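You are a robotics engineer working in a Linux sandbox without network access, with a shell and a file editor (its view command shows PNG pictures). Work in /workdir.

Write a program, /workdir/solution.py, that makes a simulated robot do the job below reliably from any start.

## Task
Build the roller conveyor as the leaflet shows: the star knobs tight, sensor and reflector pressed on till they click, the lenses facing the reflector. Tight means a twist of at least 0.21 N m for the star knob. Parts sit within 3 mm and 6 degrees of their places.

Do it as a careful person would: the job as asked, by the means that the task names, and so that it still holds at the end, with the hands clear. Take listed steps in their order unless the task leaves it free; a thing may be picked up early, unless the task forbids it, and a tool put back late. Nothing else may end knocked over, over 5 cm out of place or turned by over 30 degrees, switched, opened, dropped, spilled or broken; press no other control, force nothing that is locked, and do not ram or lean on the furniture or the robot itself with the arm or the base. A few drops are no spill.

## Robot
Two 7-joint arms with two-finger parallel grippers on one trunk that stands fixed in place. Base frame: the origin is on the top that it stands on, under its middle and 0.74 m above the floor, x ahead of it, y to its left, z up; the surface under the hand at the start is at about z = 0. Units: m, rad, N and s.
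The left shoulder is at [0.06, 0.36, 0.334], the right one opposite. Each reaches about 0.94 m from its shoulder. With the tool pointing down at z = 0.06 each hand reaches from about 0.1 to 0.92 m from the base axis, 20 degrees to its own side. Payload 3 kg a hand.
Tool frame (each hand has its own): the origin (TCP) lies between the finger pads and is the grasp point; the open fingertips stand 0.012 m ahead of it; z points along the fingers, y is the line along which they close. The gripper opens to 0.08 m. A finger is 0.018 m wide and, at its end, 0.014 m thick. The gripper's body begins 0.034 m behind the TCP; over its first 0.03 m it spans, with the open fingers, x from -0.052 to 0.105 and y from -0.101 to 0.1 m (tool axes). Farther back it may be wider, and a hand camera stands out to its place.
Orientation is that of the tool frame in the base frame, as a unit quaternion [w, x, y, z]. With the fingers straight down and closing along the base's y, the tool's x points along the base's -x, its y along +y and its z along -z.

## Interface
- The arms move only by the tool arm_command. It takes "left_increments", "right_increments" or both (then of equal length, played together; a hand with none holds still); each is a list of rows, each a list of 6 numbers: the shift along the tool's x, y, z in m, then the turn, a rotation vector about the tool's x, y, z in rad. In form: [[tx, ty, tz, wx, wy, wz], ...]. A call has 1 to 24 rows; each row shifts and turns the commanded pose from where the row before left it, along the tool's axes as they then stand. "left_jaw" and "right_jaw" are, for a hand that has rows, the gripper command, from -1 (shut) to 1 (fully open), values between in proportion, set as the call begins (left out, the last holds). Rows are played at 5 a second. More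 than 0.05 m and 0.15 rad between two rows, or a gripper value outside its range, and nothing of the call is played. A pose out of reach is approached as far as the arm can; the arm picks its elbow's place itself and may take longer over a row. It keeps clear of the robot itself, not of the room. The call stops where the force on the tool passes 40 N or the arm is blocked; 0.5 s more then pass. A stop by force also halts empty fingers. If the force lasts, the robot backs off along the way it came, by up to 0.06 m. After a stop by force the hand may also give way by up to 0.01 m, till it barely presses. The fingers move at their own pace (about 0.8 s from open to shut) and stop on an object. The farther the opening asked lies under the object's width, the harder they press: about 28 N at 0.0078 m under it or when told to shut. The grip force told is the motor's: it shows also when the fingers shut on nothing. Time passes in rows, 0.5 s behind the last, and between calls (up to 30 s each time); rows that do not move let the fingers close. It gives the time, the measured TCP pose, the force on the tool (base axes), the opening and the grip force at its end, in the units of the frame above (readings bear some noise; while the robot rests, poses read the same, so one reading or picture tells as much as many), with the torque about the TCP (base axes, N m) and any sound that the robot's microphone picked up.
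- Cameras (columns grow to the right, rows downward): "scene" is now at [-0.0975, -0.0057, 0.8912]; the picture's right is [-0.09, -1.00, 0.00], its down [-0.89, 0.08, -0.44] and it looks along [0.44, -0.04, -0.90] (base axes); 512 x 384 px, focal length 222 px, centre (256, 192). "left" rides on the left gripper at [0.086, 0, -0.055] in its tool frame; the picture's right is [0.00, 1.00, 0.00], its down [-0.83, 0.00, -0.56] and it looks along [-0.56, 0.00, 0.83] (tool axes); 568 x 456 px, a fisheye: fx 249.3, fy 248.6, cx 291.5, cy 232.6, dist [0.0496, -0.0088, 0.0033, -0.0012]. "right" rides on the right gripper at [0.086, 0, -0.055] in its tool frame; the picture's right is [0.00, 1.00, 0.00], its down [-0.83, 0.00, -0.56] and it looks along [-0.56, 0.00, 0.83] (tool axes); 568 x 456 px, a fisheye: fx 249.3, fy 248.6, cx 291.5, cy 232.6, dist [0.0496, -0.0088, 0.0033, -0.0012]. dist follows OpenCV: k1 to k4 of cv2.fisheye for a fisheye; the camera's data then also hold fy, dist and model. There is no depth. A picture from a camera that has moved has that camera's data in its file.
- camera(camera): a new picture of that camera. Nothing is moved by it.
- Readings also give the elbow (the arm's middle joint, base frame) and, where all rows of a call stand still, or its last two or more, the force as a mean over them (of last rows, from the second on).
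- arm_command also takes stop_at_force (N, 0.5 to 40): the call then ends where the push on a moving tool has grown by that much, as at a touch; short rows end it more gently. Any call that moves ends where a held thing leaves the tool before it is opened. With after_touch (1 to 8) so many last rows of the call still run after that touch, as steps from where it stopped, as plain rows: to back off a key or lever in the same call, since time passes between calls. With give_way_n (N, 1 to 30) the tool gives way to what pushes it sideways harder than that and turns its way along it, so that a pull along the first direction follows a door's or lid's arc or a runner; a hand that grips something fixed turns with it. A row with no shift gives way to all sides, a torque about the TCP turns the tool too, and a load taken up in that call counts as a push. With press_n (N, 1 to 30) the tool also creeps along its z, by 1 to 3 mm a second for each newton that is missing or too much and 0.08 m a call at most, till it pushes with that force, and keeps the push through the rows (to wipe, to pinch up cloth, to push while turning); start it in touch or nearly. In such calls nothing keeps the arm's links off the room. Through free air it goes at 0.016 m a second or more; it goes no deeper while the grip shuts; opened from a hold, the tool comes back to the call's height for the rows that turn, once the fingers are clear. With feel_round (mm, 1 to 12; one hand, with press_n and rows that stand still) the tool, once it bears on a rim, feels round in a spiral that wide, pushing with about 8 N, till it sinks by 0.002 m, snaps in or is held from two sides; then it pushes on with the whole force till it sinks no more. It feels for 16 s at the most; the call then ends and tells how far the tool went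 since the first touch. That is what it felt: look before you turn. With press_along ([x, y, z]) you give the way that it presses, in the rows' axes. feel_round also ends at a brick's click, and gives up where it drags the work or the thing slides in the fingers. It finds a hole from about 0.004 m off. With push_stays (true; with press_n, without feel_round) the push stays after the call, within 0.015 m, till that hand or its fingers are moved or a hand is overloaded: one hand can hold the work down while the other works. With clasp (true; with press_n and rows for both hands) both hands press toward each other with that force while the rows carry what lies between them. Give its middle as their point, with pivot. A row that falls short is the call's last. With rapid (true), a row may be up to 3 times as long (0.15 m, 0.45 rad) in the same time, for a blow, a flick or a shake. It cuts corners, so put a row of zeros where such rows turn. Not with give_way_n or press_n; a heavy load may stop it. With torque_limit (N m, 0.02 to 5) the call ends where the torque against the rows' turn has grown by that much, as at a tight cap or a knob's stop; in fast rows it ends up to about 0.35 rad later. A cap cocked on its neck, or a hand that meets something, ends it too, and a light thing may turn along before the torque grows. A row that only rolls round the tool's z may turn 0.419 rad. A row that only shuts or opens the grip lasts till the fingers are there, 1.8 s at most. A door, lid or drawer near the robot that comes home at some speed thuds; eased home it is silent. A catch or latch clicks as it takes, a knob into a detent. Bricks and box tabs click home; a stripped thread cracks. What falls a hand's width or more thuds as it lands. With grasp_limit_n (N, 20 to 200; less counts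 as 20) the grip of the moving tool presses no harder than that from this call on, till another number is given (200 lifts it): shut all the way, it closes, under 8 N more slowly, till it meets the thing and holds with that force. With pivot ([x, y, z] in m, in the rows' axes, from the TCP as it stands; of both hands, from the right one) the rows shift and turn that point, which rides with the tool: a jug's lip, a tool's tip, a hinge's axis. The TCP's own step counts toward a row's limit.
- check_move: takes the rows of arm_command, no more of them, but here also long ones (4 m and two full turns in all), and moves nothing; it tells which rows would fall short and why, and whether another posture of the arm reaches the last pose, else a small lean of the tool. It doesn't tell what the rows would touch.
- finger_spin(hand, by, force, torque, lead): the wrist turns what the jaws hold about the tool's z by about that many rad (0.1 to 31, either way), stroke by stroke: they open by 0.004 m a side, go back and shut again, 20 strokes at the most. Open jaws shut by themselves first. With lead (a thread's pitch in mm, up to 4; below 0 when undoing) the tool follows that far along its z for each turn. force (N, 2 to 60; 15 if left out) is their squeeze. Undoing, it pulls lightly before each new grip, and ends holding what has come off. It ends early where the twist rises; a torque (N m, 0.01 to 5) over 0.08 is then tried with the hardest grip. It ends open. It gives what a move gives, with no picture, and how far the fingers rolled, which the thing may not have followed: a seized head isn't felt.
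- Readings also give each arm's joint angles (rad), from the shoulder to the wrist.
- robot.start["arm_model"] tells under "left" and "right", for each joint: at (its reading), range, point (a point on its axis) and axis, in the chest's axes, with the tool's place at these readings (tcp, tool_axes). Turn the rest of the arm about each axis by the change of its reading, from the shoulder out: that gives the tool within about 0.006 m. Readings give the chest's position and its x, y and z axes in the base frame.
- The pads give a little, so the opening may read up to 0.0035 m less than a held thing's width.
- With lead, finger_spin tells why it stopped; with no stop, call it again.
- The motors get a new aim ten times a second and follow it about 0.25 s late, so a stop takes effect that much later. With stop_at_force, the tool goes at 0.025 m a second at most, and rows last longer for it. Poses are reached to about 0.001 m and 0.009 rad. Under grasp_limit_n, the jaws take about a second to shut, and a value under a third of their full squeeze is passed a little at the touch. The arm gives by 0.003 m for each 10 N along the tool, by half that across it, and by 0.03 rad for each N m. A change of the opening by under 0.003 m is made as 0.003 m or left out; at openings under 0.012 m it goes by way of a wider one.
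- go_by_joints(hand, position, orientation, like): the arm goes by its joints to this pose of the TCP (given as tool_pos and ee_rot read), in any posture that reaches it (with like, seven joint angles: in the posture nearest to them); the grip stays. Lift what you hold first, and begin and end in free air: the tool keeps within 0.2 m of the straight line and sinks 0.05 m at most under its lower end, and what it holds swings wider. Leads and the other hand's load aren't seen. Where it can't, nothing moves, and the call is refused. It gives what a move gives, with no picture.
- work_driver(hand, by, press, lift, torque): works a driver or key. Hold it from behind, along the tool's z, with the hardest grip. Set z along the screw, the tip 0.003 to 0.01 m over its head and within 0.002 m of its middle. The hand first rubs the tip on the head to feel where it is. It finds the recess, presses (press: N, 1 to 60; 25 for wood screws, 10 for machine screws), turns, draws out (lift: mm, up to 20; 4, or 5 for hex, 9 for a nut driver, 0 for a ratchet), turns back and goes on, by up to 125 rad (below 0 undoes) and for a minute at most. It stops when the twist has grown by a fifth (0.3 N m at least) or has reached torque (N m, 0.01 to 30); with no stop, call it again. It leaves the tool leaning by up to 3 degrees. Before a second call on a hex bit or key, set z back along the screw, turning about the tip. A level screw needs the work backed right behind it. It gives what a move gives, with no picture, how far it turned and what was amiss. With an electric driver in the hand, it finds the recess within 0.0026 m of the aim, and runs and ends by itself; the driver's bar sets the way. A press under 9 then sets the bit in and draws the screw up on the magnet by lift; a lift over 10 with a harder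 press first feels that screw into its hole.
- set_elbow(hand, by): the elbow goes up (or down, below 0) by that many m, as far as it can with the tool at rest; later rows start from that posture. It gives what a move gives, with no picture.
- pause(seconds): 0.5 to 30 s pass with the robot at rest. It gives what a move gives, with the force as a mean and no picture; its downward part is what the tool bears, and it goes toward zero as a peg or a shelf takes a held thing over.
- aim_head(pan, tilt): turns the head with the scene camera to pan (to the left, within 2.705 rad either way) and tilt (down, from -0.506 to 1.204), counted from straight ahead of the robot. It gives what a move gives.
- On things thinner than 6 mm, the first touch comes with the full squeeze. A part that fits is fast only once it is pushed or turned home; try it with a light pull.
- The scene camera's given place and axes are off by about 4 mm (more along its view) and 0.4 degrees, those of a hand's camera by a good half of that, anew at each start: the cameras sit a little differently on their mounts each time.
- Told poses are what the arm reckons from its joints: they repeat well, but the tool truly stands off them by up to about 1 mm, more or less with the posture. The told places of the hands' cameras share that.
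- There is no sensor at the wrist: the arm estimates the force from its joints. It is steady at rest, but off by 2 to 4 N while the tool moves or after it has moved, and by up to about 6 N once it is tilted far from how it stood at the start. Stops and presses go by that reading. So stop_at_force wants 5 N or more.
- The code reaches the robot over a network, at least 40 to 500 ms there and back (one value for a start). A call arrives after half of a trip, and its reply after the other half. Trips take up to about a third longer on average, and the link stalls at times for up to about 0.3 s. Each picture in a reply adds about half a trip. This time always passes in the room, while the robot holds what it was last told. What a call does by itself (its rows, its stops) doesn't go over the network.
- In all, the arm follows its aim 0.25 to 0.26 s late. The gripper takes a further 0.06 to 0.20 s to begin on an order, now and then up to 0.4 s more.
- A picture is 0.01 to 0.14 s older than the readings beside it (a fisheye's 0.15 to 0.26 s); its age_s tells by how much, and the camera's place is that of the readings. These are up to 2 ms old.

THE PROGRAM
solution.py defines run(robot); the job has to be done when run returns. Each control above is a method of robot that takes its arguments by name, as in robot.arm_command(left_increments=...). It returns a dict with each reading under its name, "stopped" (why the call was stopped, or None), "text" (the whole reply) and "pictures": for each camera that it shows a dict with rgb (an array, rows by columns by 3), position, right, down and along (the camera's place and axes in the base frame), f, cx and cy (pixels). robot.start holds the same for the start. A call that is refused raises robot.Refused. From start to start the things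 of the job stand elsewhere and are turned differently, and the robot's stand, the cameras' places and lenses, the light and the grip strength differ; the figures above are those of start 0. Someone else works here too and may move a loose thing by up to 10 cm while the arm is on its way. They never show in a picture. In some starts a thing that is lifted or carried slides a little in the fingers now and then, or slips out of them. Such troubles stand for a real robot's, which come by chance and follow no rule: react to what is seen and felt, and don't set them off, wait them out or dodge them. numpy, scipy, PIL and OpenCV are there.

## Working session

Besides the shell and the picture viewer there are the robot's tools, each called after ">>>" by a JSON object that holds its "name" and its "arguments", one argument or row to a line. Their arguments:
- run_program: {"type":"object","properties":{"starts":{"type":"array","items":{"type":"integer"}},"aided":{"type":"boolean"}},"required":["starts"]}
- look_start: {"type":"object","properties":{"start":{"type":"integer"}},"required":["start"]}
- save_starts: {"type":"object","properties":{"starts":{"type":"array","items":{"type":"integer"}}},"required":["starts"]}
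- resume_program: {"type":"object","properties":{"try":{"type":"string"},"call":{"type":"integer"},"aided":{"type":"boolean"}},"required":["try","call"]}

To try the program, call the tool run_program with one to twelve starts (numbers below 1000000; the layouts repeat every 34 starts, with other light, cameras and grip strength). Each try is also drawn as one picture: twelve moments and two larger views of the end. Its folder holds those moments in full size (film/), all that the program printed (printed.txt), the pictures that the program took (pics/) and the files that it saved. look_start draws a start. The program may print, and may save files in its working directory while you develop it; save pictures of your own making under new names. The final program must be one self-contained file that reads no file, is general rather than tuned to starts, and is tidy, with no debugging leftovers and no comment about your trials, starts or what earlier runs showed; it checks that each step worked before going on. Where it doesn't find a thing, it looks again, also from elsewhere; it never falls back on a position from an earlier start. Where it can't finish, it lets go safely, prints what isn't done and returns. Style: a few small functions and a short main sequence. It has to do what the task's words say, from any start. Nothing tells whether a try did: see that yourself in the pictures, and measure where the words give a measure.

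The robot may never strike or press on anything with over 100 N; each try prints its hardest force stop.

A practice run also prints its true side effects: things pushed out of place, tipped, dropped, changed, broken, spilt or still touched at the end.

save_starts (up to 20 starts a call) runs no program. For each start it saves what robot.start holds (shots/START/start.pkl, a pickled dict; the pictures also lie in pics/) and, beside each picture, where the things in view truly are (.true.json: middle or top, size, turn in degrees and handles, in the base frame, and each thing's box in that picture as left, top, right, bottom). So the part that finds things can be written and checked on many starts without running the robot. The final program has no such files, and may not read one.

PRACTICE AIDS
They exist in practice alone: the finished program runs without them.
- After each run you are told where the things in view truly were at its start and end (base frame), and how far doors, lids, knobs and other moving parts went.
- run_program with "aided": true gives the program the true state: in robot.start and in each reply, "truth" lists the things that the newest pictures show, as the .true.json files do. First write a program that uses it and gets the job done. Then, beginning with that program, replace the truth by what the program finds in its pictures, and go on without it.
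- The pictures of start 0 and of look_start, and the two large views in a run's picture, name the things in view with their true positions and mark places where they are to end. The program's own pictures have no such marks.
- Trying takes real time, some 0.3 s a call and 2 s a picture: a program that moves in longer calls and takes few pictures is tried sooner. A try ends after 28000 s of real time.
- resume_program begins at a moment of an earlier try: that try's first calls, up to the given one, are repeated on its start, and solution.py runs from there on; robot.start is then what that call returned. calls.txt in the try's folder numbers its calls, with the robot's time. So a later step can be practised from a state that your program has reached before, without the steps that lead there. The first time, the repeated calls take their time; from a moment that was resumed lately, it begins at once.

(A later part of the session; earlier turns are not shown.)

```bash
cd /workdir; cat dev/src/4_arm.py dev/src/5_cell.py
```

```text
# ---------------------------------------------------------------- arms

OPEN = 0.08
LEVER = np.array([1, 1, 1, 0.1, 0.1, 0.1])  # weighs a turn against a shift
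HAND = boxes((-18, 18, -103, 103, -55, -34), (-27, 27, -104, 104, -115, -55), (-54, -26, -19, 19, -86, -40),
             (20, 90, -6, 6, -98, -64), (-45, 45, -45, 45, -200, -100))
CAMERA = pose((0.094, 0, -0.066), (0, -34 * DEG, 0)) @ boxes((-13, 13, -18, 18, -15, 15))
ROBOT_BODY = boxes((-250, 95, -35, 35, 0, 125), (-75, 75, -65, 65, 0, 80), (-250, 25, -35, 35, 0, 1000),
                   (-20, 125, 295, 425, 0, 400), (-20, 125, -425, -295, 0, 400))
SHOULDERS = np.concatenate([shift(0.06, y) @ turn(z=k * np.pi / 8) @ boxes((-94, 94, -19, 19, 0, 380))
                            for y in (0.36, -0.36) for k in range(8)])  # the robot lets no hand come nearer
KEEP_OUT = np.concatenate([boxes((-500, 1500, -1500, 1500, -100, 0)), SHOULDERS])


def finger_boxes(opening):
    y = opening / 2 / MM
    return boxes(*[(-x, x, side * (y + inner), side * (y + outer), low, high) for side in (1, -1)
                   for x, inner, outer, low, high in ((9, 0, 15, -7, 12), (10, 4, 17.5, -12, -7), (10, 7, 21, -19, -12),
                                                      (11, 7, 27, -34, -19))])


@lru_cache(maxsize=None)
def hand_boxes(opening):
    return np.concatenate([finger_boxes(opening), HAND, CAMERA])


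def link_centres(points):
    """The centres of balls that cover an arm from the upper arm to the wrist, from the points on its joints' axes."""
    shoulder, upper, elbow, wrist, flange = (points[:, k] for k in (0, 2, 3, 4, 6))
    return np.stack([(shoulder + 2 * upper) / 3, upper, elbow, (2 * elbow + wrist) / 3, (elbow + 2 * wrist) / 3,
                     wrist, (wrist + flange) / 2], 1)


class Arm:
    """One arm: its kinematics, its commanded pose and its camera's mount."""

    def __init__(self, cell, name):
        self.cell, self.name, self.side = cell, name, 1 if name == 'left' else -1
        model = cell.robot.start['arm_model'][name]
        chest = np.array(cell.robot.start['chest position'])
        self.zero, (self.low, self.high) = np.array(model['at']), np.array(model['range']).T
        self.points = np.array(model['point']) + chest
        self.axes = np.array(model['axis']) / norm(model['axis'], axis=1)[:, None]
        self.twists = np.zeros((7, 4, 4))
        self.twists[:, :3, :3] = np.cross(np.eye(3), self.axes[:, None])
        self.twists[:, :3, 3] = np.cross(self.points, self.axes)
        self.tool = shift(*(model['tcp'] + chest))
        self.tool[:3, :3] = Rotation.from_matrix(np.array(model['tool_axes']).T).as_matrix()
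        self.aim, self.agreed = self.pose, 1
        self.opening, self.held, self.grip = OPEN, None, None
        self.mount = inv(self.pose) @ told_camera(cell.robot.start['pictures'][name])
        self.parked, self.shunned = False, []
        self.rest()

    def reading(self, key):
        return np.array(self.cell.state[f'{self.name}_{key}'])

    @property
    def pose(self):
        return pose(self.reading('tool_pos'), Rotation.from_quat(np.roll(self.reading('ee_rot'), -1)).as_rotvec())

    @property
    def joints(self):
        return self.reading('joint angles')

    @property
    def width(self):
        return float(self.reading('width'))

    def holds(self):
        return bool(self.held) and abs(self.width - self.held.kind.width) < 4 * MM

    def look(self):
        picture = self.cell.robot.camera(camera=self.name)['pictures'][self.name]
        hand = np.concatenate([finger_boxes(self.width), HAND])
        return View(picture, self.pose @ self.mount, self.pose @ hand)

    def chain(self, joints):
        """For rows of joint angles: the tool poses, and a point on and the direction of each joint's axis."""
        moved, points, axes = np.tile(np.eye(4), (len(joints), 1, 1)), [], []
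        for twist, point, axis, angle in zip(self.twists, self.points, self.axes, (joints - self.zero).T):
            points.append(moved[:, :3, :3] @ point + moved[:, :3, 3])
            axes.append(moved[:, :3, :3] @ axis)
            angle = angle[:, None, None]
            moved = moved @ (np.eye(4) + np.sin(angle) * twist + (1 - np.cos(angle)) * (twist @ twist))
        return moved @ self.tool, np.stack(points, 1), np.stack(axes, 1)

    def step_toward(self, joints, goal, damping):
        """One least-squares step of the joints toward a tool pose, and how far off they were."""
        tools, points, axes = self.chain(joints)
        spin = Rotation.from_matrix(goal[:3, :3] @ tools[:, :3, :3].transpose(0, 2, 1)).as_rotvec()
        error = np.c_[goal[:3, 3] - tools[:, :3, 3], spin]
        rates = np.concatenate([np.cross(axes, tools[:, None, :3, 3] - points), axes], 2)
        step = rates @ np.linalg.solve(rates.transpose(0, 2, 1) @ rates + damping * np.eye(6), error[..., None])
        return step[..., 0], norm(error, axis=1)

    def postures(self, goal):
        """Joint angles that reach a tool pose, spread over all ways of holding the elbow and the wrist."""
        low, high = np.array([[-2, -1.2, -1.8, 1.2, -2.2, -0.3, -3.5], [2, 1.2, 1.8, 3, 2.2, 1.6, 2]])
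        joints = np.vstack([self.joints, np.random.default_rng(0).uniform(low, high, (80, 7))])
        for _ in range(28):
            step, error = self.step_toward(joints, goal, 2e-4)
            step /= np.maximum(1, abs(step).max(1, keepdims=True) / 0.6)
            joints = np.clip(joints + step, self.low + 0.06, self.high - 0.06)
        return joints[(error < 1e-3) & (abs(joints[:, 4]) < 2.3)]

    def track(self, joints, poses):
        """The joint angles that each given posture passes through when the tool follows the poses."""
        tracks = []
        for goal in poses:
            for _ in range(2):
                joints = joints + self.step_toward(joints, goal, 1e-5)[0]
            tracks.append(joints)
        return np.stack(tracks, 1)

    def rest(self):
        """Notes where the links and the hand stand while the other arm works."""
        self.links = np.vstack([self.points[1] + (0, 0, 0.04), *link_centres(self.chain(self.joints[None])[1])])
        self.solids = np.concatenate([[shift(*centre) @ boxes((-65, 65) * 3)[0] for centre in self.links[1:]],
                                      self.pose @ hand_boxes(self.opening)])

    def room(self, joints):
        """For rows of joint angles: how far the arm is from coming too near the other arm, a large thing or itself."""
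        _, points, axes = self.chain(joints)
        balls = link_centres(points)
        between = norm(balls[:, :, None] - self.cell.other(self).links, axis=3).min(2)
        wrist = points[:, 5] - self.side * 0.085 * axes[:, 5] - points[:, 1]
        fold = norm(wrist - np.clip((wrist * axes[:, 1]).sum(1, keepdims=True), -0.075, 0.075) * axes[:, 1], axis=1)
        around = np.minimum(point_gaps(balls, self.cell.large_obstacles()) - 0.075, between - 0.21)
        return np.minimum(around.min(1), 2 * (fold - 0.14))

    def strain(self, tracks):
        """How awkward each joint track is: infinite where it passes a limit or a link comes too near something."""
        spare, joints = np.minimum(tracks - self.low, self.high - tracks).min(1), tracks.reshape(-1, 7)
        room = self.room(joints).reshape(len(tracks), -1).min(1)
        elbow = self.chain(joints)[1][:, 3, 2].reshape(len(tracks), -1).min(1)
        jumps = abs(np.diff(tracks, axis=1)).max((1, 2), initial=0)
        cost = ((np.maximum(0.35 - spare, 0) ** 2).sum(1) * 10 + np.maximum(0.06 - room, 0) * 20
                + np.maximum(0.6 - elbow, 0) * 6 + np.maximum(jumps - 0.2, 0) * 5)
        least_spare = min(0.03, np.minimum(self.joints - self.low, self.high - self.joints).min() - 0.02)
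        least_room = min(0, self.room(self.joints[None])[0] - 0.005)
        return np.where((spare.min(1) > least_spare) & (room > least_room) & (jumps < 0.6), cost, np.inf)

    def entries(self, waypoints):
        """Postures at the first waypoint from which the tool can follow the rest, with their strain, best first."""
        joints = self.postures(waypoints[0])
        if not len(joints):
            return []
        strain = self.strain(self.track(joints, line(waypoints, 0.025, 0.15)))
        order = np.argsort(strain + 0.08 * norm(joints - self.joints, axis=1))
        return [(joints[k], strain[k]) for k in order if strain[k] < 3.3]

    def load(self):
        """Boxes round the hand and what it holds, in the tool's axes."""
        held = [self.grip @ self.held.kind.solids] if self.held else []
        return np.concatenate([hand_boxes(self.opening), *held])

    def clearance(self, poses):
        return gap(poses[:, None] @ self.load(), np.concatenate([self.cell.obstacles(self.held), self.cell.other(self).solids]))

    def command(self, goals, step=0.04, angle=0.13, rest=0, opening=None, **options):
        """Moves the tool on straight lines through the goals and returns the reply."""
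        poses = line([self.aim, *goals], step, angle)
        rows = [difference(a, b).round(6).tolist() for a, b in zip(poses, poses[1:])] + [[0.0] * 6] * rest
        if opening is not None:
            self.opening = min(opening, OPEN)
            options[f'{self.name}_jaw'] = 2 * self.opening / OPEN - 1
        for first in range(0, len(rows), 24):
            reply = self.cell.do('arm_command', **{f'{self.name}_increments': rows[first:first + 24]}, **options)
            if reply['stopped'] or 'out of reach' in reply['text']:
                break
        self.aim = poses[-1]
        if 'now the measured one' in (reply['stopped'] or '') or 'out of reach' in reply['text']:
            self.aim, self.agreed = self.pose, 1
        elif reply['stopped']:
            self.aim, self.agreed = min(line(poses, 0.0003, 0.005), key=lambda on: norm(difference(on, self.pose) * LEVER)), 2
        return reply

    def reckon(self):
        """Keeps the commanded pose in step with the readings, which scatter a little round it in free air."""
        error = difference(self.aim, self.pose)
        self.agreed = 1 if norm(error[:3]) > 2 * MM or norm(error[3:]) > 0.015 else min(self.agreed + 1, 6)
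        self.aim = self.aim @ pose(error[:3] / self.agreed, error[3:] / self.agreed)

    def press(self, force, goals=(), **options):
        """Pushes straight down with a force while the tool moves through the goals; returns the reply."""
        reply = self.command(goals, press_n=force, press_along=(-self.aim[2, :3]).tolist(), **options)
        self.aim, self.agreed = at_height(self.aim, self.pose[2, 3]), 0
        return reply

    def move(self, *goals, **options):
        """A move through free air that has to arrive; if it ends a little short without a touch, the rest is done slowly."""
        stopped = self.command(goals, **options)['stopped'] or ''
        self.reckon()
        if 'force' not in stopped and 4 * MM < apart(self.pose, goals[-1]) < 0.05:
            stopped = self.command(goals[-1:], step=0.005, stop_at_force=12)['stopped']
            self.reckon()
        if stopped or apart(self.pose, goals[-1]) > 8 * MM:
            self.shunned.append(self.pose)
            raise Trouble(f'the {self.name} hand was held up: {stopped or "it fell short"}')

    def verdict(self, waypoints):
        """What the robot says to a move through the waypoints."""
        poses = line([self.aim, *waypoints], 1, 1)
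        rows = [difference(a, b).round(6).tolist() for a, b in zip(poses, poses[1:])]
        return self.cell.robot.check_move(**{f'{self.name}_increments': rows})['text']

    def in_reach(self, waypoints):
        return 'every row is in reach' in self.verdict(waypoints)

    def allowed(self, tool):
        """Asks the robot whether any posture takes the tool to a pose."""
        self.cell.make_way(self)
        verdict = self.verdict([tool])
        return 'every row is in reach' in verdict or 'another posture' in verdict

    def clear(self, way):
        """Tells whether the hand keeps clear of things on a way, or where its ends are tight, not much tighter."""
        now, ends = self.clearance(self.aim[None]), self.clearance(np.array([way[0], way[-1]]))
        return self.clearance(line(way, 0.012, 0.1)) >= min(8 * MM, now / 2, now - MM, max(ends / 2, 0))

    def follow(self, way, path, limit=np.inf):
        """Goes by a way to the start of a path, if it is clear and the arm can do both, under a strain, and get away."""
        if not self.clear([self.aim, *way, path[0]]):
            return False
        lead = self.track(self.joints[None], line([self.aim, *way, path[0]], 0.025, 0.15))
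        tracks = np.concatenate([lead, self.track(lead[:, -1], line(path, 0.025, 0.15))], 1)
        if not (self.strain(tracks)[0] < limit and any(self.outlets(lead[:, -1], path[0])) and self.in_reach([*way, *path])):
            return False
        self.move(*way, path[0], rest=1)
        return True

    def glide(self, path, limit):
        """Goes to the start of a path on straight lines, as low as is clear."""
        start, end = self.aim, path[0]
        heights = sorted({max(height, start[2, 3], end[2, 3]) for height in (0.0, 0.14, 0.18, 0.24, 0.32)})
        ways = [[at_height(start, height), at_height(end, height)] for height in heights] + [[]]
        return any(self.follow(way, path, limit) for way in ways)

    def outlets(self, postures, start):
        """The poses in free air to which postures can draw back from a pose, as (cost, index, pose, joints)."""
        for pull, height in product((0, 0.3, 0.6, 1), (0.2, 0.28, 0.36)):
            gate = at_height(shift(*pull * ((0.38, 0.0) - start[:2, 3])) @ start, max(height, start[2, 3]))
            if self.clearance(gate[None]) > 0.02 and self.clear([start, gate]):
                tracks = self.track(postures, line([start, gate], 0.025, 0.15))
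                for index, strain in enumerate(self.strain(tracks)):
                    if strain < np.inf:
                        yield strain + apart(start, gate), index, gate, tracks[index, -1]

    def swing(self, joints, goal):
        """Changes to a posture by the joints; tells whether it got there."""
        try:
            reply = self.cell.do('go_by_joints', hand=self.name, position=goal[:3, 3].tolist(), like=joints.tolist(),
                                 orientation=np.roll(Rotation.from_matrix(goal[:3, :3]).as_quat(), 1).tolist())
        except NoWay:
            return False
        self.aim, self.agreed = goal, 5
        self.reckon()
        if reply['stopped']:
            raise Trouble(f'the {self.name} hand was held up: {reply["stopped"]}')
        return True

    def change_posture(self, entries, path):
        """Draws back into free air, swings to the posture of one of the entries and goes to the start of the path."""
        def costs(cost, first, second):
            yield cost + 0.08 * norm(second - first)
            way = np.linspace(first, second, 40)
            tools = self.chain(way)[0]
            places = tools[:, :3, 3]
            chord = np.linspace(places[0], places[-1], 40)
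            direct = norm(places[:, None] - chord, axis=2).min(1).max() < 0.18
            high = places[0, 2] > 0.19 and places[:, 2].min() > chord[:, 2].min() - 0.04
            level = not self.held or tools[:, 2, 2].max() < -0.4
            clear = direct and high and level and self.clearance(tools) > 0.02 and self.room(way).min() > 0
            yield 0 if clear else np.inf

        inlets = list(self.outlets(np.array([joints for joints, _ in entries]), path[0]))
        for _ in range(4):
            outlets = [(0, 0, None, self.joints), *self.outlets(self.joints[None], self.aim)]
            options = [((out, gate, second, index), costs(leave + enter + entries[index][1], first, second))
                       for leave, _, out, first in outlets for enter, index, gate, second in inlets]
            for _, (out, gate, joints, index) in islice(ranked(options), 12):
                if out is None or self.follow([], [out]):
                    if self.swing(joints, gate) and self.follow([], path):
                        return True
                    inlets = [inlet for inlet in inlets if norm(inlet[3] - joints) > 0.5]
                    break
        return False

    def cornered(self):
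        return not any(self.in_reach([gate]) for _, _, gate, _ in self.outlets(self.joints[None], self.aim))

    def unwind(self):
        """Eases the arm's posture by the small move that helps most."""
        def costs(goal):
            joints = self.track(self.joints[None], line([self.aim, goal], 0.02, 0.15))[:, -1:]
            yield self.strain(joints)[0] + 10 * max(0.2 - goal[2, 3], 0)
            yield 0 if self.clear([self.aim, goal]) and self.in_reach([goal]) else np.inf

        steps, spins = (0, 0.03, -0.03), [(0, 0, 0), *0.3 * np.eye(3), *-0.3 * np.eye(3)]
        goals = [shift(x, y, z) @ self.aim @ turn(*spin) for x, y, z, spin in product(steps, steps, steps[:2], spins)]
        for _, goal in islice(ranked((goal, costs(goal)) for goal in goals[1:]), 1):
            self.command([goal], stop_at_force=15)
            self.reckon()

    def reach(self, path):
        """Tries to get to the start of a path: as the arm stands if that is easy, else by way of another posture."""
        if self.glide(path, 0.6):
            return True
        entries = self.entries(path)[:16]
        eased = entries and (self.glide(path, entries[0][1] + 0.5) or self.change_posture(entries, path))
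        return eased or self.glide(path, np.inf)

    def travel(self, path):
        """Brings the tool to the first pose of a path, in a posture from which it can follow the rest."""
        for _ in range(5):
            if self.reach(path):
                return
            if not self.cornered():
                break
            self.unwind()
        self.shunned.append(path[0])
        raise NoWay(f'the {self.name} arm finds no way to {path[0][:3, 3].round(3)}')

    def park(self):
        self.travel([pointing_down(0.36, self.side * 0.72, 0.38, self.side * 0.7)])
        self.parked = True
        self.rest()

    def set_fingers(self, opening):
        if not opening or self.held or abs(opening - self.opening) > MM:
            self.command([], rest=1, opening=opening)
        self.opening = self.width


# ---------------------------------------------------------------- the things on the table

TABLE_TOP = (0.06, 0.72, -0.6, 0.6)
VIEWPOINTS = [(0.38, 0.04), (0.44, -0.03), (0.35, 0.1)]
UNSEEN = boxes((100, 800, -600, 600, 0, 90), (600, 800, -400, 400, 0, 270))
STOCK = {DRIVE_ROLLER: 1, STEEL_ROLLER: 6, GUIDE: 2, KNOB: 4, SENSOR: 1, REFLECTOR: 1, END_STOP: 1}


@dataclass(eq=False)
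class Thing:
    kind: Kind
    pose: np.ndarray
    fitted: bool = False

    @property
    def solids(self):
        return self.pose @ self.kind.solids


class Cell:
    """The robot and what it knows of the things on the table."""

    def __init__(self, robot):
        self.robot, self.state, self.things = robot, robot.start, []
        self.frame = self.leaflet = None
        self.pushed, self.heard = 0.0, ''
        self.arms = [Arm(self, 'left'), Arm(self, 'right')]

    def do(self, control, **arguments):
        try:
            self.state = getattr(self.robot, control)(**arguments)
        except self.robot.Refused as refusal:
            raise NoWay(f'{control} was refused: {refusal}') from refusal
        self.heard += str(self.state.get('heard', ''))
        return self.state

    def other(self, arm):
        return self.arms[arm is self.arms[0]]

    def make_way(self, arm):
        """Parks the other arm: only one of them is ever over the table."""
        if not self.other(arm).parked:
            self.other(arm).park()

    def use(self, arm):
        self.make_way(arm)
        arm.parked = False

    def loose(self, kind):
        return [thing for thing in self.things if thing.kind is kind and not thing.fitted]

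    def solids(self, *without):
        return np.concatenate([ROBOT_BODY, *[thing.solids for thing in self.things if thing not in without]])

    def obstacles(self, *without):
        return np.concatenate([KEEP_OUT, self.solids(*without), NOTHING if self.frame else UNSEEN])

    def large_obstacles(self):
        fixed = [self.frame.pose @ boxes((-87, 87, -197, 197, -60, 35))] if self.frame else [UNSEEN]
        return np.concatenate([KEEP_OUT, ROBOT_BODY, *fixed, self.leaflet.solids if self.leaflet else NOTHING])

    def lacking(self, kind):
        """How many things of a kind are not accounted for."""
        return STOCK.get(kind, 1) - sum(thing.kind is kind for thing in self.things)

    def resting(self, kind, place):
        """The pose of a thing that stands at a place: on the frame, in a rack or on the table."""
        if place[2, 3] > kind.half[2] + 0.025:
            return place
        racked = any(thing.kind in RACKS and point_gaps(place[:3, 3], thing.solids) < 0.02 for thing in self.things)
        return upright(place, kind.height if racked else kind.half[2])

    def find(self, kind, views, count, known=(), area=TABLE_TOP, yaws=None):
        """The poses of up to so many things of a kind that are not yet noted, the surest first.

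        Poses at which such things were known to be count as surer than others.
        """
        screens = [thing.solids @ np.diag([1.06, 1.06, 1.06, 1]) for thing in self.things if thing.fitted or thing.kind is LEAFLET]
        taken = self.solids(*[thing for thing in self.things if thing.kind in RACKS and 'roller' in kind.name])
        starts = sweep(views, kind, area, np.concatenate([ROBOT_BODY, *screens]), 2 * count + 4, yaws)
        results, found, doubt = [], [], 4 + 30 * kind.half[1]
        for start, score in [(place, 1.2) for place in known] + starts:
            if score > 0.7 and gap(start @ kind.solids, taken) > -9 * MM:
                place, share = fit(views, kind, [start @ turn(z=guess * DEG) for guess in kind.guesses],
                                   (doubt, doubt, 1, 0.3, 0.3, 5), self.solids(), (doubt, 0.7 * doubt, 4, 3, 2, 1.5))
                results.append((score + 2 * share, share, place))
        for _, share, place in sorted(results, key=lambda result: -result[0]):
            if share > 0.35 and len(found) < count and gap(place @ kind.solids, taken) > -5 * MM:
                found.append(place)
                taken = np.concatenate([taken, place @ kind.solids])
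        return found


def views_from(arm, poses):
    views = []
    for goal in poses:
        arm.travel([goal])
        views.append(arm.look())
    return views


def calibrate(arm, views, frame):
    """Finds how the hand's camera sits on its mount from views of the frame, and corrects the views."""
    cameras = [inv(view.camera) for view in views]
    spread = np.array([6, 6, 0.3, 0.1, 0.1, 1.5, 2.5, 2.5, 2.5, 0.3, 0.3, 0.3]) * np.tile(np.repeat([MM, DEG], 3), 2)
    values, share = match(views, FRAME, lambda v: [inv(pose(v[6:9], v[9:])) @ camera @ frame @ pose(v[:3], v[3:6])
                                                   for camera in cameras], spread, NOTHING, (8, 6, 4, 3, 2, 1.5, 1.5))
    if share < 0.5:
        raise Trouble(f'the {arm.name} camera does not see the frame clearly')
    correction = pose(values[6:9], values[9:])
    arm.mount = arm.mount @ correction
    for view in views:
        view.camera = view.camera @ correction
    return frame @ pose(values[:3], values[3:6])


def find_leaflet(cell):
    arm = min(cell.arms, key=lambda arm: arm.parked)
    cell.use(arm)
    x, y = cell.frame.pose[:2, 3]
    for aside in (0, 0.15, -0.15):
        views = views_from(arm, [pointing_down(x + 0.09, y + aside, 0.37) @ turn(y=-0.25)])
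        before, cell.things = cell.things, [thing for thing in cell.things if thing is not cell.leaflet]
        for place in cell.find(LEAFLET, views, 1, (), (x + 0.095, x + 0.3, y - 0.3, y + 0.3), np.arange(-40, 41, 2) * DEG):
            cell.leaflet = Thing(LEAFLET, place)
            cell.things.append(cell.leaflet)
            return
        cell.things = before
    raise Trouble('the leaflet is not to be seen')


def overview(arm, spot):
    """Pictures of an arm's side of the table and of its middle."""
    x, y = spot
    return views_from(arm, [pointing_down(x, y + arm.side * 0.32, 0.28) @ turn(y=0.4),
                            pointing_down(x + 0.04, y, 0.24) @ turn(y=0.4)])


def note_things(cell, views):
    """Finds the leaflet, the racks and the parts that are not yet fitted."""
    find_leaflet(cell)
    before, cell.things = cell.things, [thing for thing in cell.things if thing.fitted or thing is cell.leaflet]
    for kind in [*RACKS, *STOCK]:
        known = [thing.pose for thing in before if thing.kind is kind and thing.pose[2, 3] < 0.03]
        if cell.lacking(kind):
            cell.things += [Thing(kind, place) for place in cell.find(kind, views, cell.lacking(kind), known)]


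def survey(cell):
    """Looks the table over with both hands' cameras, measures the frame and notes all that is there."""
    for arm in cell.arms:
        arm.move(at_height(arm.aim, 0.38), pointing_down(0.42, arm.side * 0.42, 0.38))
        arm.rest()
    wide, frames = [], []
    for arm in cell.arms[::-1]:
        cell.use(arm)
        wide += overview(arm, VIEWPOINTS[0])
        views = wide[-2:] + views_from(arm, [pointing_down(0.38, 0.05, 0.21, yaw * arm.side) for yaw in (-1.3, 0, 1.3)])
        if not frames:
            starts = [start @ turn(z=yaw) for start, _ in sweep(views, FRAME, TABLE_TOP, NOTHING, 2) for yaw in (0, np.pi)]
            frames.append(fit(views, FRAME, starts, (8, 8, 1, 0.3, 0.3, 2), NOTHING, (9, 7, 5, 4, 3))[0])
        frames.append(calibrate(arm, views, frames[-1]))
    cell.frame = Thing(FRAME, frames[1] @ pose(*np.split(difference(*frames[1:]) / 2, 2)), True)
    cell.things.append(cell.frame)
    note_things(cell, wide)


def look_again(cell, attempt):
    """Looks for the loose things anew, each time from another place."""
    views = []
    for arm in sorted(cell.arms, key=lambda arm: arm.parked):
        cell.use(arm)
        views += overview(arm, VIEWPOINTS[attempt % len(VIEWPOINTS)])
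    note_things(cell, views)
```

```bash
cd /workdir; cat dev/src/6_take.py
```

```text
# ---------------------------------------------------------------- taking parts and setting them down

HOVER = 0.06
TABLE_EDGES = boxes((0, 800, 580, 700, 0, 20), (0, 800, -700, -580, 0, 20))


def spread_fingers(kind):
    return kind.width + 2 * kind.play


@lru_cache(maxsize=None)
def grasps(kind):
    """Tool poses in a part's axes, as (cost, pose, pose once the fingers have squared the part)."""
    result, hand = [], hand_boxes(spread_fingers(kind))
    tilts = [*product((0, -10, 10, -20, 20, -30, 30), (0, -5, 5, -9, 9, -13, 13)),
             *product((-38, 45, 55, 65), (0, -7, 7, -13, 13))]
    for skew, offset, height, (pitch, roll) in product((0, -10, 10, -20, 20, 28) if kind is KNOB else (0,),
                                                       kind.offsets, kind.heights, tilts):
        square = pointing_down(-offset * MM, 0, height * MM) @ turn(y=pitch * DEG) @ shift(z=-4 * MM * (abs(pitch) > 30))
        rolled = square @ shift(z=7 * MM) @ turn(x=roll * DEG) @ shift(z=-7 * MM)
        grasp, square = turn(z=skew * DEG) @ rolled, rolled if kind is KNOB else square
        if gap(line([raised(grasp, 0.02), grasp], 0.005, 1)[:, None] @ hand, kind.solids) > 1.2 * MM:
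            cost = (0.1 * kind.offsets.index(offset) + 0.2 * kind.heights.index(height)
                    + 0.07 * abs(skew) + 0.025 * abs(pitch) + 0.1 * abs(roll))
            ways = [turn(z=2 * np.pi * k / kind.symmetry) for k in range(kind.symmetry)]
            result += [(cost, way @ grasp, way @ square) for way in ways]
    return result


def way_out(cell, thing):
    """The least level shift after which a thing can be lifted past the frame."""
    for length, angle in product((0, 0.01, 0.02, 0.03, 0.045), np.array([0, 90, 180, 270, 45, 135, 225, 315]) * DEG):
        slide = shift(length * np.cos(angle), length * np.sin(angle))
        lift = line([slide @ thing.pose, raised(slide @ thing.pose, 0.07)], 0.01, 1)
        way = line([thing.pose, slide @ thing.pose], 0.004, 1)
        now = gap(thing.solids, cell.frame.solids)
        if (gap(lift[:, None] @ thing.kind.solids, cell.frame.solids) > 4 * MM
                and gap(way[:, None] @ thing.kind.solids, cell.solids(thing)) >= min(now, 0) - MM):
            return slide
    return np.eye(4)


def pinched(cell, thing):
    """A knob is a little higher than the gap under the rails, and jams if it stands partly under one."""
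    under = cell.frame.pose @ boxes(*[(side * 65, side * 87, -196.5, 196.5, -60, -30) for side in (-1, 1)])
    return thing.kind is KNOB and gap(thing.solids, under) < -3 * MM


def firm(grasp, square):
    """Tells whether the pads lie flat on what they grasp."""
    return abs(grasp[2, 1]) < 0.01 and norm(difference(grasp, square)[3:]) < 11 * DEG


def tightness(kind, path, obstacles):
    """The cost of the open hand's coming near things on a path."""
    room = gap(line(path, 0.012, 1)[:, None] @ hand_boxes(spread_fingers(kind)), obstacles, 8 * MM)
    return 2 * (1 - room / (8 * MM)) ** 2 + 4 * (room < MM) if room > -MM else np.inf


def awkwardness(arm, path):
    """The cost of an arm's following a path."""
    entries = arm.entries(path)
    shunned = sum(norm(difference(path[0], bad) * LEVER) < 0.04 for bad in arm.shunned)
    if not entries or not any(arm.outlets(np.array([joints for joints, _ in entries[:16]]), path[0])):
        return np.inf
    return max(entries[0][1] - 0.5, 0) + 2 * shunned


def rank_targets(arm, kind, grip, targets, obstacles):
    """The targets at which an arm can put a part that it holds with this grip, as (cost, target), the best first."""
    def costs(tool):
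        yield 0.2 * abs(heading(tool @ turn(y=np.pi)))
        yield tightness(kind, [raised(tool, 0.05), tool], obstacles)
        yield awkwardness(arm, [raised(tool, 0.04), tool])

    return ranked((target, costs(target @ inv(grip))) for target in targets)


def turnable(kind, grip):
    """A knob can be screwed on only if it is held along the tool's axis."""
    return kind is not KNOB or grip[2, 2] < -0.997


def choose(cell, things, targets):
    """The thing, the arm and the grasp that suit best, if possible so that it can go straight to a target."""
    kind, known = things[0].kind, {}
    slides = {thing: way_out(cell, thing) for thing in things}
    around = {thing: cell.obstacles(thing) for thing in things}

    def once(key, function):
        if key not in known:
            known[key] = function()
        return known[key]

    def onward(thing, arm, grip):
        return min(least(rank_targets(arm, kind, grip, targets, around[thing])), 3) if turnable(kind, grip) else 3

    def costs(thing, arm, cost, grasp, square):
        yield cost + 0.2 * arm.parked
        yield 3 * (once(thing, lambda: pinched(cell, thing)) and not firm(grasp, square))
        tool, slide = thing.pose @ grasp, slides[thing]
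        yield 0.3 * (arm.side * tool[1, 3] < -0.1) + apart(tool, (targets or [tool])[0])
        path = [raised(tool, HOVER), tool, slide @ tool, raised(slide @ tool, HOVER)]
        yield once((thing, grasp.tobytes()), lambda: tightness(kind, path, around[thing]))
        yield 0.5 * hidden((raised(tool, 0.03) @ arm.mount)[:3, 3], raised(thing.pose, kind.half[2])[None, :3, 3], around[thing])[0]
        if targets:
            yield once((arm, square.tobytes()), lambda: onward(thing, arm, inv(square)))
        yield once((thing, arm, grasp[:3, :3].tobytes()), lambda: awkwardness(arm, path))
        room = gap(tool @ hand_boxes(spread_fingers(kind)), SHOULDERS)
        if room < 0.014:
            yield 200 * (0.014 - room)
            yield 0 if arm.allowed(tool) else np.inf

    options = ranked(((thing, arm, grasp, square, slides[thing]), costs(thing, arm, cost, grasp, square))
                     for cost, grasp, square in grasps(kind) for thing in things for arm in cell.arms)
    return next((option for _, option in options), None)


def look_at(cell, point, bearing):
    """A close picture of a point from a bearing, taken by the hand that gets there best, or None."""
    def costs(arm, cost, tool):
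        yield cost + 0.5 * arm.parked + 0.2 * abs(heading(tool @ turn(y=np.pi)))
        camera = tool @ arm.mount
        sight = apply(inv(camera), point)
        screens = np.concatenate([tool @ finger_boxes(arm.opening), tool @ HAND, ROBOT_BODY, cell.leaflet.solids])
        in_view = sight[2] > 0.62 * norm(sight) and not hidden(camera[:3, 3], point[None], screens)[0]
        yield 0 if in_view and arm.clearance(tool[None]) > 0.012 else np.inf
        yield awkwardness(arm, [tool])

    tools = [(0.3 * abs(aside) + abs(pitch) + 10 * (distance - 0.1),
              shift(*point) @ turn(z=bearing) @ shift(distance, 0, distance) @ pointing_down(0, 0, 0, np.pi + aside)
              @ turn(y=pitch) @ shift(-0.086, 0, 0.055))
             for aside, pitch, distance in product(np.linspace(-1.5, 1.5, 7), (0, -0.4, 0.4), (0.11, 0.15))]
    for _, (arm, tool) in islice(ranked(((arm, tool), costs(arm, cost, tool)) for cost, tool in tools for arm in cell.arms), 2):
        cell.use(arm)
        with suppress(NoWay):
            return views_from(arm, [tool])[0]
    return None


def confirm(cell, thing, views, doubt):
    """Measures a lying thing anew in those views in which it is not hidden."""
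    blockers, outline = cell.solids(thing), apply(thing.pose, thing.kind.edges[:, 0])
    views = [view for view in views if np.mean(view.sharpness(outline, blockers) > 0) > 0.3]
    if views:
        starts = beside(cell.resting(thing.kind, thing.pose), (0, -2.5, 2.5) if doubt > 2 else (0,))
        place, share = fit(views, thing.kind, starts, (doubt, doubt, 0.7, 0.5, 0.5, doubt), blockers,
                           (2 + 2 * doubt, 4, 3, 2, 1.5))
        if share < 0.35:
            raise Trouble(f'the {thing.kind.name} is no longer where it was')
        thing.pose = place


def possible_fronts(cell, thing, view):
    """The quarter turns that may bring a part's x to its front, where the lenses are. The reflector has two fronts."""
    count = 4 if thing.kind is SENSOR else 2
    fronts, lenses = set(range(count)), np.mgrid[10:11, -2:3:2, 1:13:1.5].reshape(3, -1).T * MM
    for k in range(4):
        face = thing.pose @ turn(z=k * np.pi / 2)
        eye, points = apply(inv(face), view.camera[:3, 3]), apply(face, lenses)
        if eye[0] > 0.25 * norm(eye) and view.sharpness(points, cell.solids(thing)).all():
            fronts = fronts & {k % count} if view.colour('lens', points[None]).mean() > 0.3 else fronts - {k % count}
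    return fronts


def find_front(cell, thing):
    """Looks at a sensor or reflector from round about and turns its pose so that x points out of its front."""
    views, fronts = [], {0, 1, 2, 3}
    for view in filter(None, (look_at(cell, thing.pose[:3, 3], np.pi + aside) for aside in (0, 1, -1, 2, -2, 3))):
        views.append(view)
        confirm(cell, thing, [view], 3)
        fronts &= possible_fronts(cell, thing, view)
        if len(fronts) < 2:
            break
    if len(fronts) not in (1, 2):
        raise Trouble(f'the front of the {thing.kind.name} is not to be seen')
    faces = [thing.pose @ turn(z=k * np.pi / 2) for k in fronts]
    thing.pose = fit(views, thing.kind, faces, (1, 1, 0.5, 0.5, 0.5, 2), cell.solids(thing))[0]
    if thing.kind is REFLECTOR and (inv(cell.frame.pose) @ thing.pose)[0, 0] < 0:
        thing.pose = thing.pose @ turn(z=np.pi)


def inspect(arm, view):
    """Measures how the held thing sits in the fingers, also after it has slid in them."""
    kind = arm.held.kind
    if not arm.holds():
        raise Trouble(f'the {kind.name} is not in the fingers')
    start = arm.pose @ arm.grip
    place, share = fit([view], kind, beside(start), (0.5, 0.4, 0.05, 0.05, 0.05, 0.3), NOTHING)
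    sag = 5 if kind.half[0] > 0.05 else 0.5
    slid, slid_share = fit([view], kind, [start], (4, 0.5, 3, 0.5, sag, 0.5), NOTHING, (16, 12, 8, 6, 4, 3, 2, 1.5))
    if slid_share > share + 0.12:
        place, share = slid, slid_share
    arm.held.pose, arm.grip = place, inv(arm.pose) @ place


def clear_around(cell, thing):
    """Moves a loose part out of the way that keeps the hands from a thing."""
    others = [other for kind in (GUIDE, KNOB, SENSOR, REFLECTOR, END_STOP) for other in cell.loose(kind)
              if other is not thing and gap(other.solids, thing.solids, 0.2) < 0.12]
    for other in sorted(others, key=lambda other: gap(other.solids, thing.solids, 0.2))[:3]:
        cell.things.remove(other)
        helps = choose(cell, [thing], [])
        cell.things.append(other)
        if helps and choose(cell, [other], []):
            set_down(cell, take(cell, [other], []))
            return
    raise Trouble(f'no hand gets at the {thing.kind.name}')


def approach(cell, things, targets):
    """Brings an open hand over the thing that suits best; returns what was chosen."""
    for _ in range(6):
        choice = choose(cell, things, targets)
        if choice is None:
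            clear_around(cell, things[0])
            continue
        thing, arm, grasp, _, slide = choice
        tool = thing.pose @ grasp
        cell.use(arm)
        arm.set_fingers(spread_fingers(thing.kind))
        with suppress(NoWay):
            arm.travel([raised(tool, HOVER), tool, slide @ tool, raised(slide @ tool, HOVER)])
            return choice
    raise Trouble(f'no arm finds a way to the {things[0].kind.name}')


def grasp_one(cell, things, targets):
    """Shuts a hand on one of the things; returns the arm and the way by which to lift."""
    thing, arm, grasp, square, slide = approach(cell, things, targets)
    views = [arm.look()]
    confirm(cell, thing, views, 3)
    depth = thing.kind.half[2] - grasp[2, 3] + 0.012
    arm.move(raised(thing.pose @ grasp, depth + 0.012), rest=1)
    views.append(arm.look())
    confirm(cell, thing, views[1:], 1.5)
    confirm(cell, thing, views, 1)
    tool = thing.pose @ grasp
    arm.command([raised(tool, depth + 0.004), tool], stop_at_force=12)
    if apart(arm.pose, tool) > 3 * MM:
        arm.shunned.append(raised(tool, HOVER))
        raise Trouble(f'the fingers do not get round the {thing.kind.name}')
    arm.set_fingers(0)
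    arm.held, arm.grip = thing, inv(square if arm.width < thing.kind.width + 0.4 * MM else grasp)
    if not arm.holds():
        raise Trouble(f'the fingers missed the {thing.kind.name}')
    return arm, [slide @ tool, raised(slide @ tool, 0.05)]


def take(cell, things, targets):
    """Picks one of the things up and returns the arm that holds it."""
    arm, lift = grasp_one(cell, things, targets)
    arm.move(*lift, rest=1)
    inspect(arm, arm.look())
    return arm


def carry(arm, ranking, height):
    """Brings the held thing to a height over the first target to which there is a way; returns that target."""
    for _, target in ranking:
        tool = target @ inv(arm.grip)
        with suppress(NoWay):
            arm.travel([raised(tool, height), tool])
            return target
    return None


def release(arm, height=0.05):
    thing = arm.held
    thing.pose, arm.held = arm.pose @ arm.grip, None
    arm.set_fingers(spread_fingers(thing.kind))
    arm.move(raised(arm.aim, height), rest=1)


def set_down(cell, arm):
    """Stands the held thing on a free spot of the table, where a hand gets at it well."""
    thing, kind = arm.held, arm.held.kind
    now, others = arm.pose @ arm.grip, np.concatenate([cell.obstacles(thing)[1:], TABLE_EDGES])
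    around = boxes((-45, 45, -45, 45, 0, 10), (-100, 100, -100, 100, 30, 100))

    def costs(spot):
        yield norm(difference(now, spot) * LEVER) + 40 * max(0.33 - np.hypot(spot[0, 3] - 0.06, abs(spot[1, 3]) - 0.36), 0)
        room = gap(spot @ kind.solids, others, 0.06)
        yield 20 * (0.06 - room) + (gap(spot @ around, others) < 0) if room > 0.02 else np.inf
        yield least(rank_targets(arm, kind, arm.grip, [spot], cell.obstacles(thing)))

    spots = [shift(x, y, kind.half[2]) @ turn(z=heading(now) + k * np.pi / 2)
             for x, y, k in product(np.arange(0.2, 0.63, 0.03), np.arange(-0.51, 0.52, 0.03), range(4))]
    spot = carry(arm, islice(ranked((spot, costs(spot)) for spot in spots), 0, 12, 3), 0.04)
    if spot is None:
        raise Trouble(f'there is no free spot for the {kind.name}')
    arm.move(raised(spot @ inv(arm.grip), 0.008))
    arm.command([raised(spot @ inv(arm.grip), -1.5 * MM)], step=0.002, stop_at_force=6)
    release(arm)
    thing.pose = upright(thing.pose, kind.half[2])


def fetch(cell, things, targets, height):
    """Brings one of the things to a height over one of the targets, if need be with a new grip; returns arm and target."""
    kind = things[0].kind
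    for _ in range(3):
        if kind in (SENSOR, REFLECTOR):
            find_front(cell, things[0])
        arm = take(cell, things, targets)
        things = [arm.held]
        if turnable(kind, arm.grip):
            target = carry(arm, rank_targets(arm, kind, arm.grip, targets, cell.obstacles(arm.held)), height)
            if target is not None:
                return arm, target
        set_down(cell, arm)
    raise Trouble(f'no grip on the {kind.name} suits its place')


def let_go(cell):
    """Frees the working hand after a mishap: what it still holds is set down, then it opens and rises."""
    arm = min(cell.arms, key=lambda arm: arm.parked)
    if arm.holds():
        try:
            arm.move(raised(arm.aim, 0.04), stop_at_force=12)
            set_down(cell, arm)
        except Trouble:
            arm.command([at_height(arm.aim, 0.013)], stop_at_force=8)
    arm.held = None
    arm.set_fingers(max(arm.opening, arm.width + 0.008))
    arm.command([at_height(arm.aim, max(arm.aim[2, 3], 0.15))])
```

```bash
cd /workdir; cat dev/src/7_fit.py dev/src/8_main.py
```

```text
# ---------------------------------------------------------------- fitting the parts

TIGHT = 0.38  # N m: the twist that a star knob is given, with a margin for the reading's error
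PITCH = 0.001
THREAD_TURNS = 6
LOBE = np.pi / 3
ROUND_KNOB = 0.04  # the opening at which the fingers pass round a knob
MOST_PUSH = 0.04  # by which the leaflet may be moved


def aligned(cell, arm, target):
    """Where the held thing's target lies for this arm, from one picture of both the thing and the frame."""
    view = arm.look()
    inspect(arm, view)
    frame, share = fit([view], FRAME, [cell.frame.pose], (1.5, 1.5, 0.7, 0.15, 0.15, 0.25), cell.solids(cell.frame))
    return frame @ inv(cell.frame.pose) @ target if share > 0.4 else target


def feel_in(arm):
    """Feels round for the seat; tells whether the held thing sank into it or is caught in it."""
    before = arm.pose
    reply = arm.press(8, rest=2, feel_round=2.5)
    return 'sank' in (reply['stopped'] or '') or norm((arm.pose - before)[:2, 3]) < MM


def lower(cell, arm, target, depth, left):
    """Lowers the held thing into its seat of some depth till no more than `left` remains; returns the seat.

    A knob's thread takes so little of its stud that the feel counts for more than the height.
    """
    kind = arm.held.kind
    for _ in range(3):
        arm.move(raised(aligned(cell, arm, target) @ inv(arm.grip), depth + 0.003), rest=1, stop_at_force=10)
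        seat = aligned(cell, arm, target)
        tool = seat @ inv(arm.grip)
        arm.command([raised(tool, depth + 0.001), raised(tool, -0.002)], step=0.002, stop_at_force=8)
        felt = arm.holds() and arm.pose[2, 3] - tool[2, 3] > left and feel_in(arm)
        if not arm.holds():
            raise Trouble(f'the {kind.name} has left the fingers')
        if arm.pose[2, 3] - tool[2, 3] < left + 0.003 * (felt and kind is KNOB):
            return seat
        arm.move(at_height(arm.aim, tool[2, 3] + depth + 0.012), rest=1)
    raise Trouble(f'the {kind.name} does not go in')


def press_on(cell, arm, seat):
    """Pushes the sensor or reflector down on its peg till it clicks, if it faces the right way."""
    arm.held.pose = seat
    if 0 not in possible_fronts(cell, arm.held, arm.look()):
        raise Trouble(f'the {arm.held.kind.name} faces the wrong way')
    for push in (15, 24, 30):
        arm.press(push, rest=10)
        if 'snap' in cell.heard or 'click' in cell.heard:
            return
    raise Trouble(f'the {arm.held.kind.name} does not click')


def roll_range(arm, tool):
    """How far back and on the hand is free to roll from a pose, in whole lobes of a knob."""
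    def free(angle):
        poses = line([tool, tool @ turn(z=angle / 2), tool @ turn(z=angle)], 1, 0.15)
        room = gap(poses[:, None] @ hand_boxes(ROUND_KNOB), arm.cell.obstacles(arm.held))
        joints = arm.track(arm.joints[None], poses)
        return room > 3 * MM and arm.strain(joints)[0] < np.inf and np.minimum(joints - arm.low, arm.high - joints)[0, -1, 6] > 0.1

    back, on = (next(k for k in (3, 2, 1, 0) if k == 0 or free(sign * k * LOBE)) for sign in (-1, 1))
    if back + on == 0:
        raise Trouble('the hand has no room to turn the star knob')
    while back + on > 4:
        back, on = (back - 1, on) if back > on else (back, on - 1)
    return -back * LOBE, on * LOBE


def roll_open(arm, centre, start, end):
    """Lets a knob go and rolls the hand round it."""
    arm.set_fingers(ROUND_KNOB)
    arm.reckon()
    first, *rest = (centre @ turn(z=angle) for angle in np.linspace(start, end, 3))
    arm.move(*line([arm.aim, first], 1, 0.13)[1:], *rest, angle=0.4)


def screw_on(cell, arm, seat):
    """Turns a knob that is started on its stud, stroke by stroke, till three strokes in a row find it tight."""
    centre = pointing_down(*seat[:2, 3], seat[2, 3] + 0.011, heading(seat @ inv(arm.grip) @ turn(y=np.pi)))
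    back, on = roll_range(arm, centre)
    turned, stops, end = 0.0, 0, 0.0
    while stops < 3:
        if turned > THREAD_TURNS + 4:
            raise Trouble('the star knob does not get tight')
        start = end - LOBE * np.floor((end - back + 0.1) / LOBE)
        roll_open(arm, raised(centre, PITCH * max(THREAD_TURNS - turned, 0)), end, start)
        arm.set_fingers(0)
        if not arm.holds():
            raise Trouble('the star knob has left its stud')
        before, goals = arm.pose, [arm.aim @ turn(z=share * (on - start)) for share in (0.5, 1)]
        stroke = partial(arm.press, 6) if turned < 1 else arm.command
        stopped = stroke(goals, angle=0.08 if stops else 0.4, torque_limit=TIGHT)['stopped']
        angle = (difference(before, arm.pose)[5] + 0.5) % (2 * np.pi) - 0.5
        if angle > 2:
            centre[:2, 3] = (before + arm.pose)[:2, 3] / 2
        stops = 1 + stops * (angle < 0.4) if stopped else 0
        end, turned = start + angle, turned + max(angle, 0.1) / (2 * np.pi)
    roll_open(arm, centre, end, end - LOBE * round(end / LOBE))
    arm.grip = inv(centre) @ raised(centre, -0.011) @ turn(y=np.pi)


def in_place(thing, target):
    return apart(thing.pose, target) < 2.8 * MM and thing.pose[2, 2] > np.cos(4 * DEG)


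def sits(cell, thing, target, views):
    """Tells whether a thing that was let go shows in its place, and notes where it is."""
    kind, blockers = thing.kind, cell.solids(thing)
    expected = shift(*target[:3, 3]) @ turn(z=heading(thing.pose))
    place, share = fit(views, kind, beside(expected), (1, 1, 0.3, 0.2, 0.2, 1), blockers)
    astray, astray_share = fit(views, kind, [thing.pose, raised(thing.pose, 0.006)], (3, 3, 4, 4, 4, 4), blockers,
                               (12, 8, 6, 4, 3, 2, 1.5))
    thing.pose = astray if astray_share > share + 0.12 else place
    return max(share, astray_share) > 0.35 and in_place(thing, target)


def check_seat(cell, arm, thing, target):
    """Looks whether a thing sits in its place, in doubt also from another side."""
    views = [arm.look()]
    if not sits(cell, thing, target, views):
        bearing = np.arctan2(*(views[0].camera - target)[1::-1, 3]) + 1.2
        views += filter(None, [look_at(cell, target[:3, 3], bearing)])
        if not sits(cell, thing, target, views):
            raise Trouble(f'the {thing.kind.name} does not sit in its place')
    thing.fitted = True


def left_behind(cell, kind, target, depth):
    """The part that an earlier attempt has left in or on its seat, if there is one."""
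    views = [*filter(None, (look_at(cell, target[:3, 3], bearing) for bearing in (2.5, -2.5)))]
    starts = [raised(target, height) @ turn(z=guess * DEG)
              for height in np.linspace(0, depth, 4) for guess in (kind.guesses if kind is KNOB else [0])]
    place, share = fit(views, kind, starts, (2, 2, 2, 2, 2, 5), cell.solids(), (8, 6, 4, 3, 2, 1.5))
    colour, _, top = kind.looks[0]
    if share > 0.42 and max(view.colour(colour, apply(place, top)[None]).mean() for view in views) > 0.5:
        cell.things.append(Thing(kind, place))
        return cell.things[-1]
    return None


def clear_frame(cell):
    """Takes parts that lie inside the frame out of it before the rollers shut them in."""
    inside = cell.frame.pose @ boxes((-50, 50, -185, 185, -60, -30))
    for thing in list(cell.things):
        if thing.kind in STOCK and not thing.fitted and gap(thing.solids, inside) < 0:
            set_down(cell, take(cell, [thing], []))


def work_loose(cell, knob):
    """Walks a pinched knob out from under the rail by twisting it to and fro."""
    arm = grasp_one(cell, [knob], [])[0]
    start, way = arm.aim, 1.2 * way_out(cell, knob)[:3, 3]

    def twisted(angle, share):
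        return shift(*share * way) @ knob.pose @ turn(z=angle) @ inv(knob.pose) @ start

    angle = max((0.35, -0.35), key=lambda angle: gap(twisted(angle, 0) @ hand_boxes(KNOB.width), cell.frame.solids))
    count = round(norm(way) / (2 * MM))
    for k in range(count):
        arm.command([twisted(angle, (k + 0.5) / count), twisted(0, (k + 1) / count)], rest=2)
    release(arm)


def free_knobs(cell):
    stuck = [knob for knob in cell.loose(KNOB) if pinched(cell, knob)]
    if stuck:
        work_loose(cell, stuck[0])
        look_again(cell, 0)


def make_room(cell):
    """Slides the leaflet back a little if it leans where the hand has to work over the far rail."""
    find_leaflet(cell)
    spots = [(26, 18, 90), *[(y, 37, yaw) for y in STUDS for yaw in (-30, 30)]]
    hands = np.array([cell.frame.pose @ pointing_down(RAIL_MIDDLE * MM, y * MM, z * MM, yaw * DEG) @ hand_boxes(0.04)
                      for y, z, yaw in spots])
    leaflet, spare = cell.leaflet, MOST_PUSH - cell.pushed
    if gap(hands, leaflet.solids) > 3 * MM or spare < 5 * MM:
        return
    way = next((way for way in np.arange(0.01, spare, 0.005)
                if gap(hands, leaflet.pose @ shift(way) @ LEAFLET.solids) > 8 * MM), spare)
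    before, after = (leaflet.pose @ pointing_down(x, 0, 0.076) @ turn(y=-25 * DEG) for x in (0.017, 0.027 + way))
    arm = min(cell.arms, key=lambda arm: awkwardness(arm, [before, after]) + 0.2 * arm.parked)
    cell.use(arm)
    arm.set_fingers(OPEN)
    arm.travel([raised(before, 0.04), before, after])
    arm.command([before, after], stop_at_force=12)
    cell.pushed += way
    arm.move(before, raised(before, 0.04))
    find_leaflet(cell)


# ---------------------------------------------------------------- the job

@dataclass
class Step:
    name: str
    kind: Kind
    place: tuple  # x, y, z in mm and the turn in degrees, in the frame's axes
    depth: float  # of its seat
    left: float = 0.003  # of that depth, at most, when the part is laid in
    fasten: callable = None
    prepare: callable = None

    def targets(self, frame):
        ways = 1 if self.fasten is press_on else self.kind.symmetry
        return [frame @ shift(*np.array(self.place[:3]) * MM) @ turn(z=(self.place[3] + 360 * k / ways) * DEG)
                for k in range(ways)]


STEPS = [
    Step('drive roller', DRIVE_ROLLER, (0, NOTCHES[0], -8.5, 0), 0.012, prepare=clear_frame),
    *[Step(f'steel roller {k}', STEEL_ROLLER, (0, NOTCHES[k], -8.5, 0), 0.012, prepare=clear_frame) for k in range(1, 7)],
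    Step('far side guide', GUIDE, (RAIL_MIDDLE, 26, 8, 90), 0.028, prepare=make_room),
    Step('near side guide', GUIDE, (-RAIL_MIDDLE, 26, 8, 90), 0.028),
    *[Step(f'star knob {k + 1}', KNOB, (x, y, 27.5, 0), 0.012, 0.0069, screw_on, free_knobs)
      for k, (y, x) in enumerate(product(STUDS, (RAIL_MIDDLE, -RAIL_MIDDLE)))],
    Step('light sensor', SENSOR, (RAIL_MIDDLE, PEG, 18, 180), 0.011, 0.008, press_on),
    Step('reflector', REFLECTOR, (-RAIL_MIDDLE, PEG, 18, 0), 0.011, 0.008, press_on),
    Step('end stop', END_STOP, (0, SLOT, -1, 0), 0.024)]


def put_in(cell, step, things):
    """Fetches one of the things and lowers it into its seat; returns the arm and the seat."""
    if not things:
        raise Trouble(f'no loose {step.kind.name} is to be seen')
    arm, target = fetch(cell, things, step.targets(cell.frame.pose), step.depth + 0.015)
    cell.heard = ''
    return arm, lower(cell, arm, target, step.depth, step.left)


def carry_out(cell, step, again):
    """Fits a part, or after a mishap goes on with the one that was left at its place."""
    if step.prepare:
        step.prepare(cell)
    target = step.targets(cell.frame.pose)[0]
    found = again and cell.lacking(step.kind) and left_behind(cell, step.kind, target, step.depth)
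    if found and step.kind is KNOB:
        arm, seat = grasp_one(cell, [found], [])[0], upright(found.pose, target[2, 3])
    elif found and in_place(found, target):
        found.fitted = True
        return
    else:
        arm, seat = put_in(cell, step, [found] if found else cell.loose(step.kind))
    thing = arm.held
    if step.fasten:
        step.fasten(cell, arm, seat)
    release(arm)
    check_seat(cell, arm, thing, seat)


def install(cell, step):
    """Carries a step out; after a mishap it lets go, looks the table over and tries again."""
    for attempt in range(7):
        try:
            if attempt:
                look_again(cell, attempt)
            return carry_out(cell, step, attempt > 0)
        except Trouble as trouble:
            print(f'{step.name}: {trouble}')
            let_go(cell)
    raise Trouble(f'gave up on the {step.name}')


def run(robot):
    cell, open_steps = Cell(robot), list(STEPS)
    try:
        survey(cell)
        while open_steps:
            install(cell, open_steps[0])
            open_steps.pop(0)
    except Trouble as trouble:
        print(f'Stopped: {trouble}. Not done: {", ".join(step.name for step in open_steps)}.')
    for arm in cell.arms:
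        arm.command([at_height(arm.aim, max(arm.aim[2, 3], 0.25))])
```

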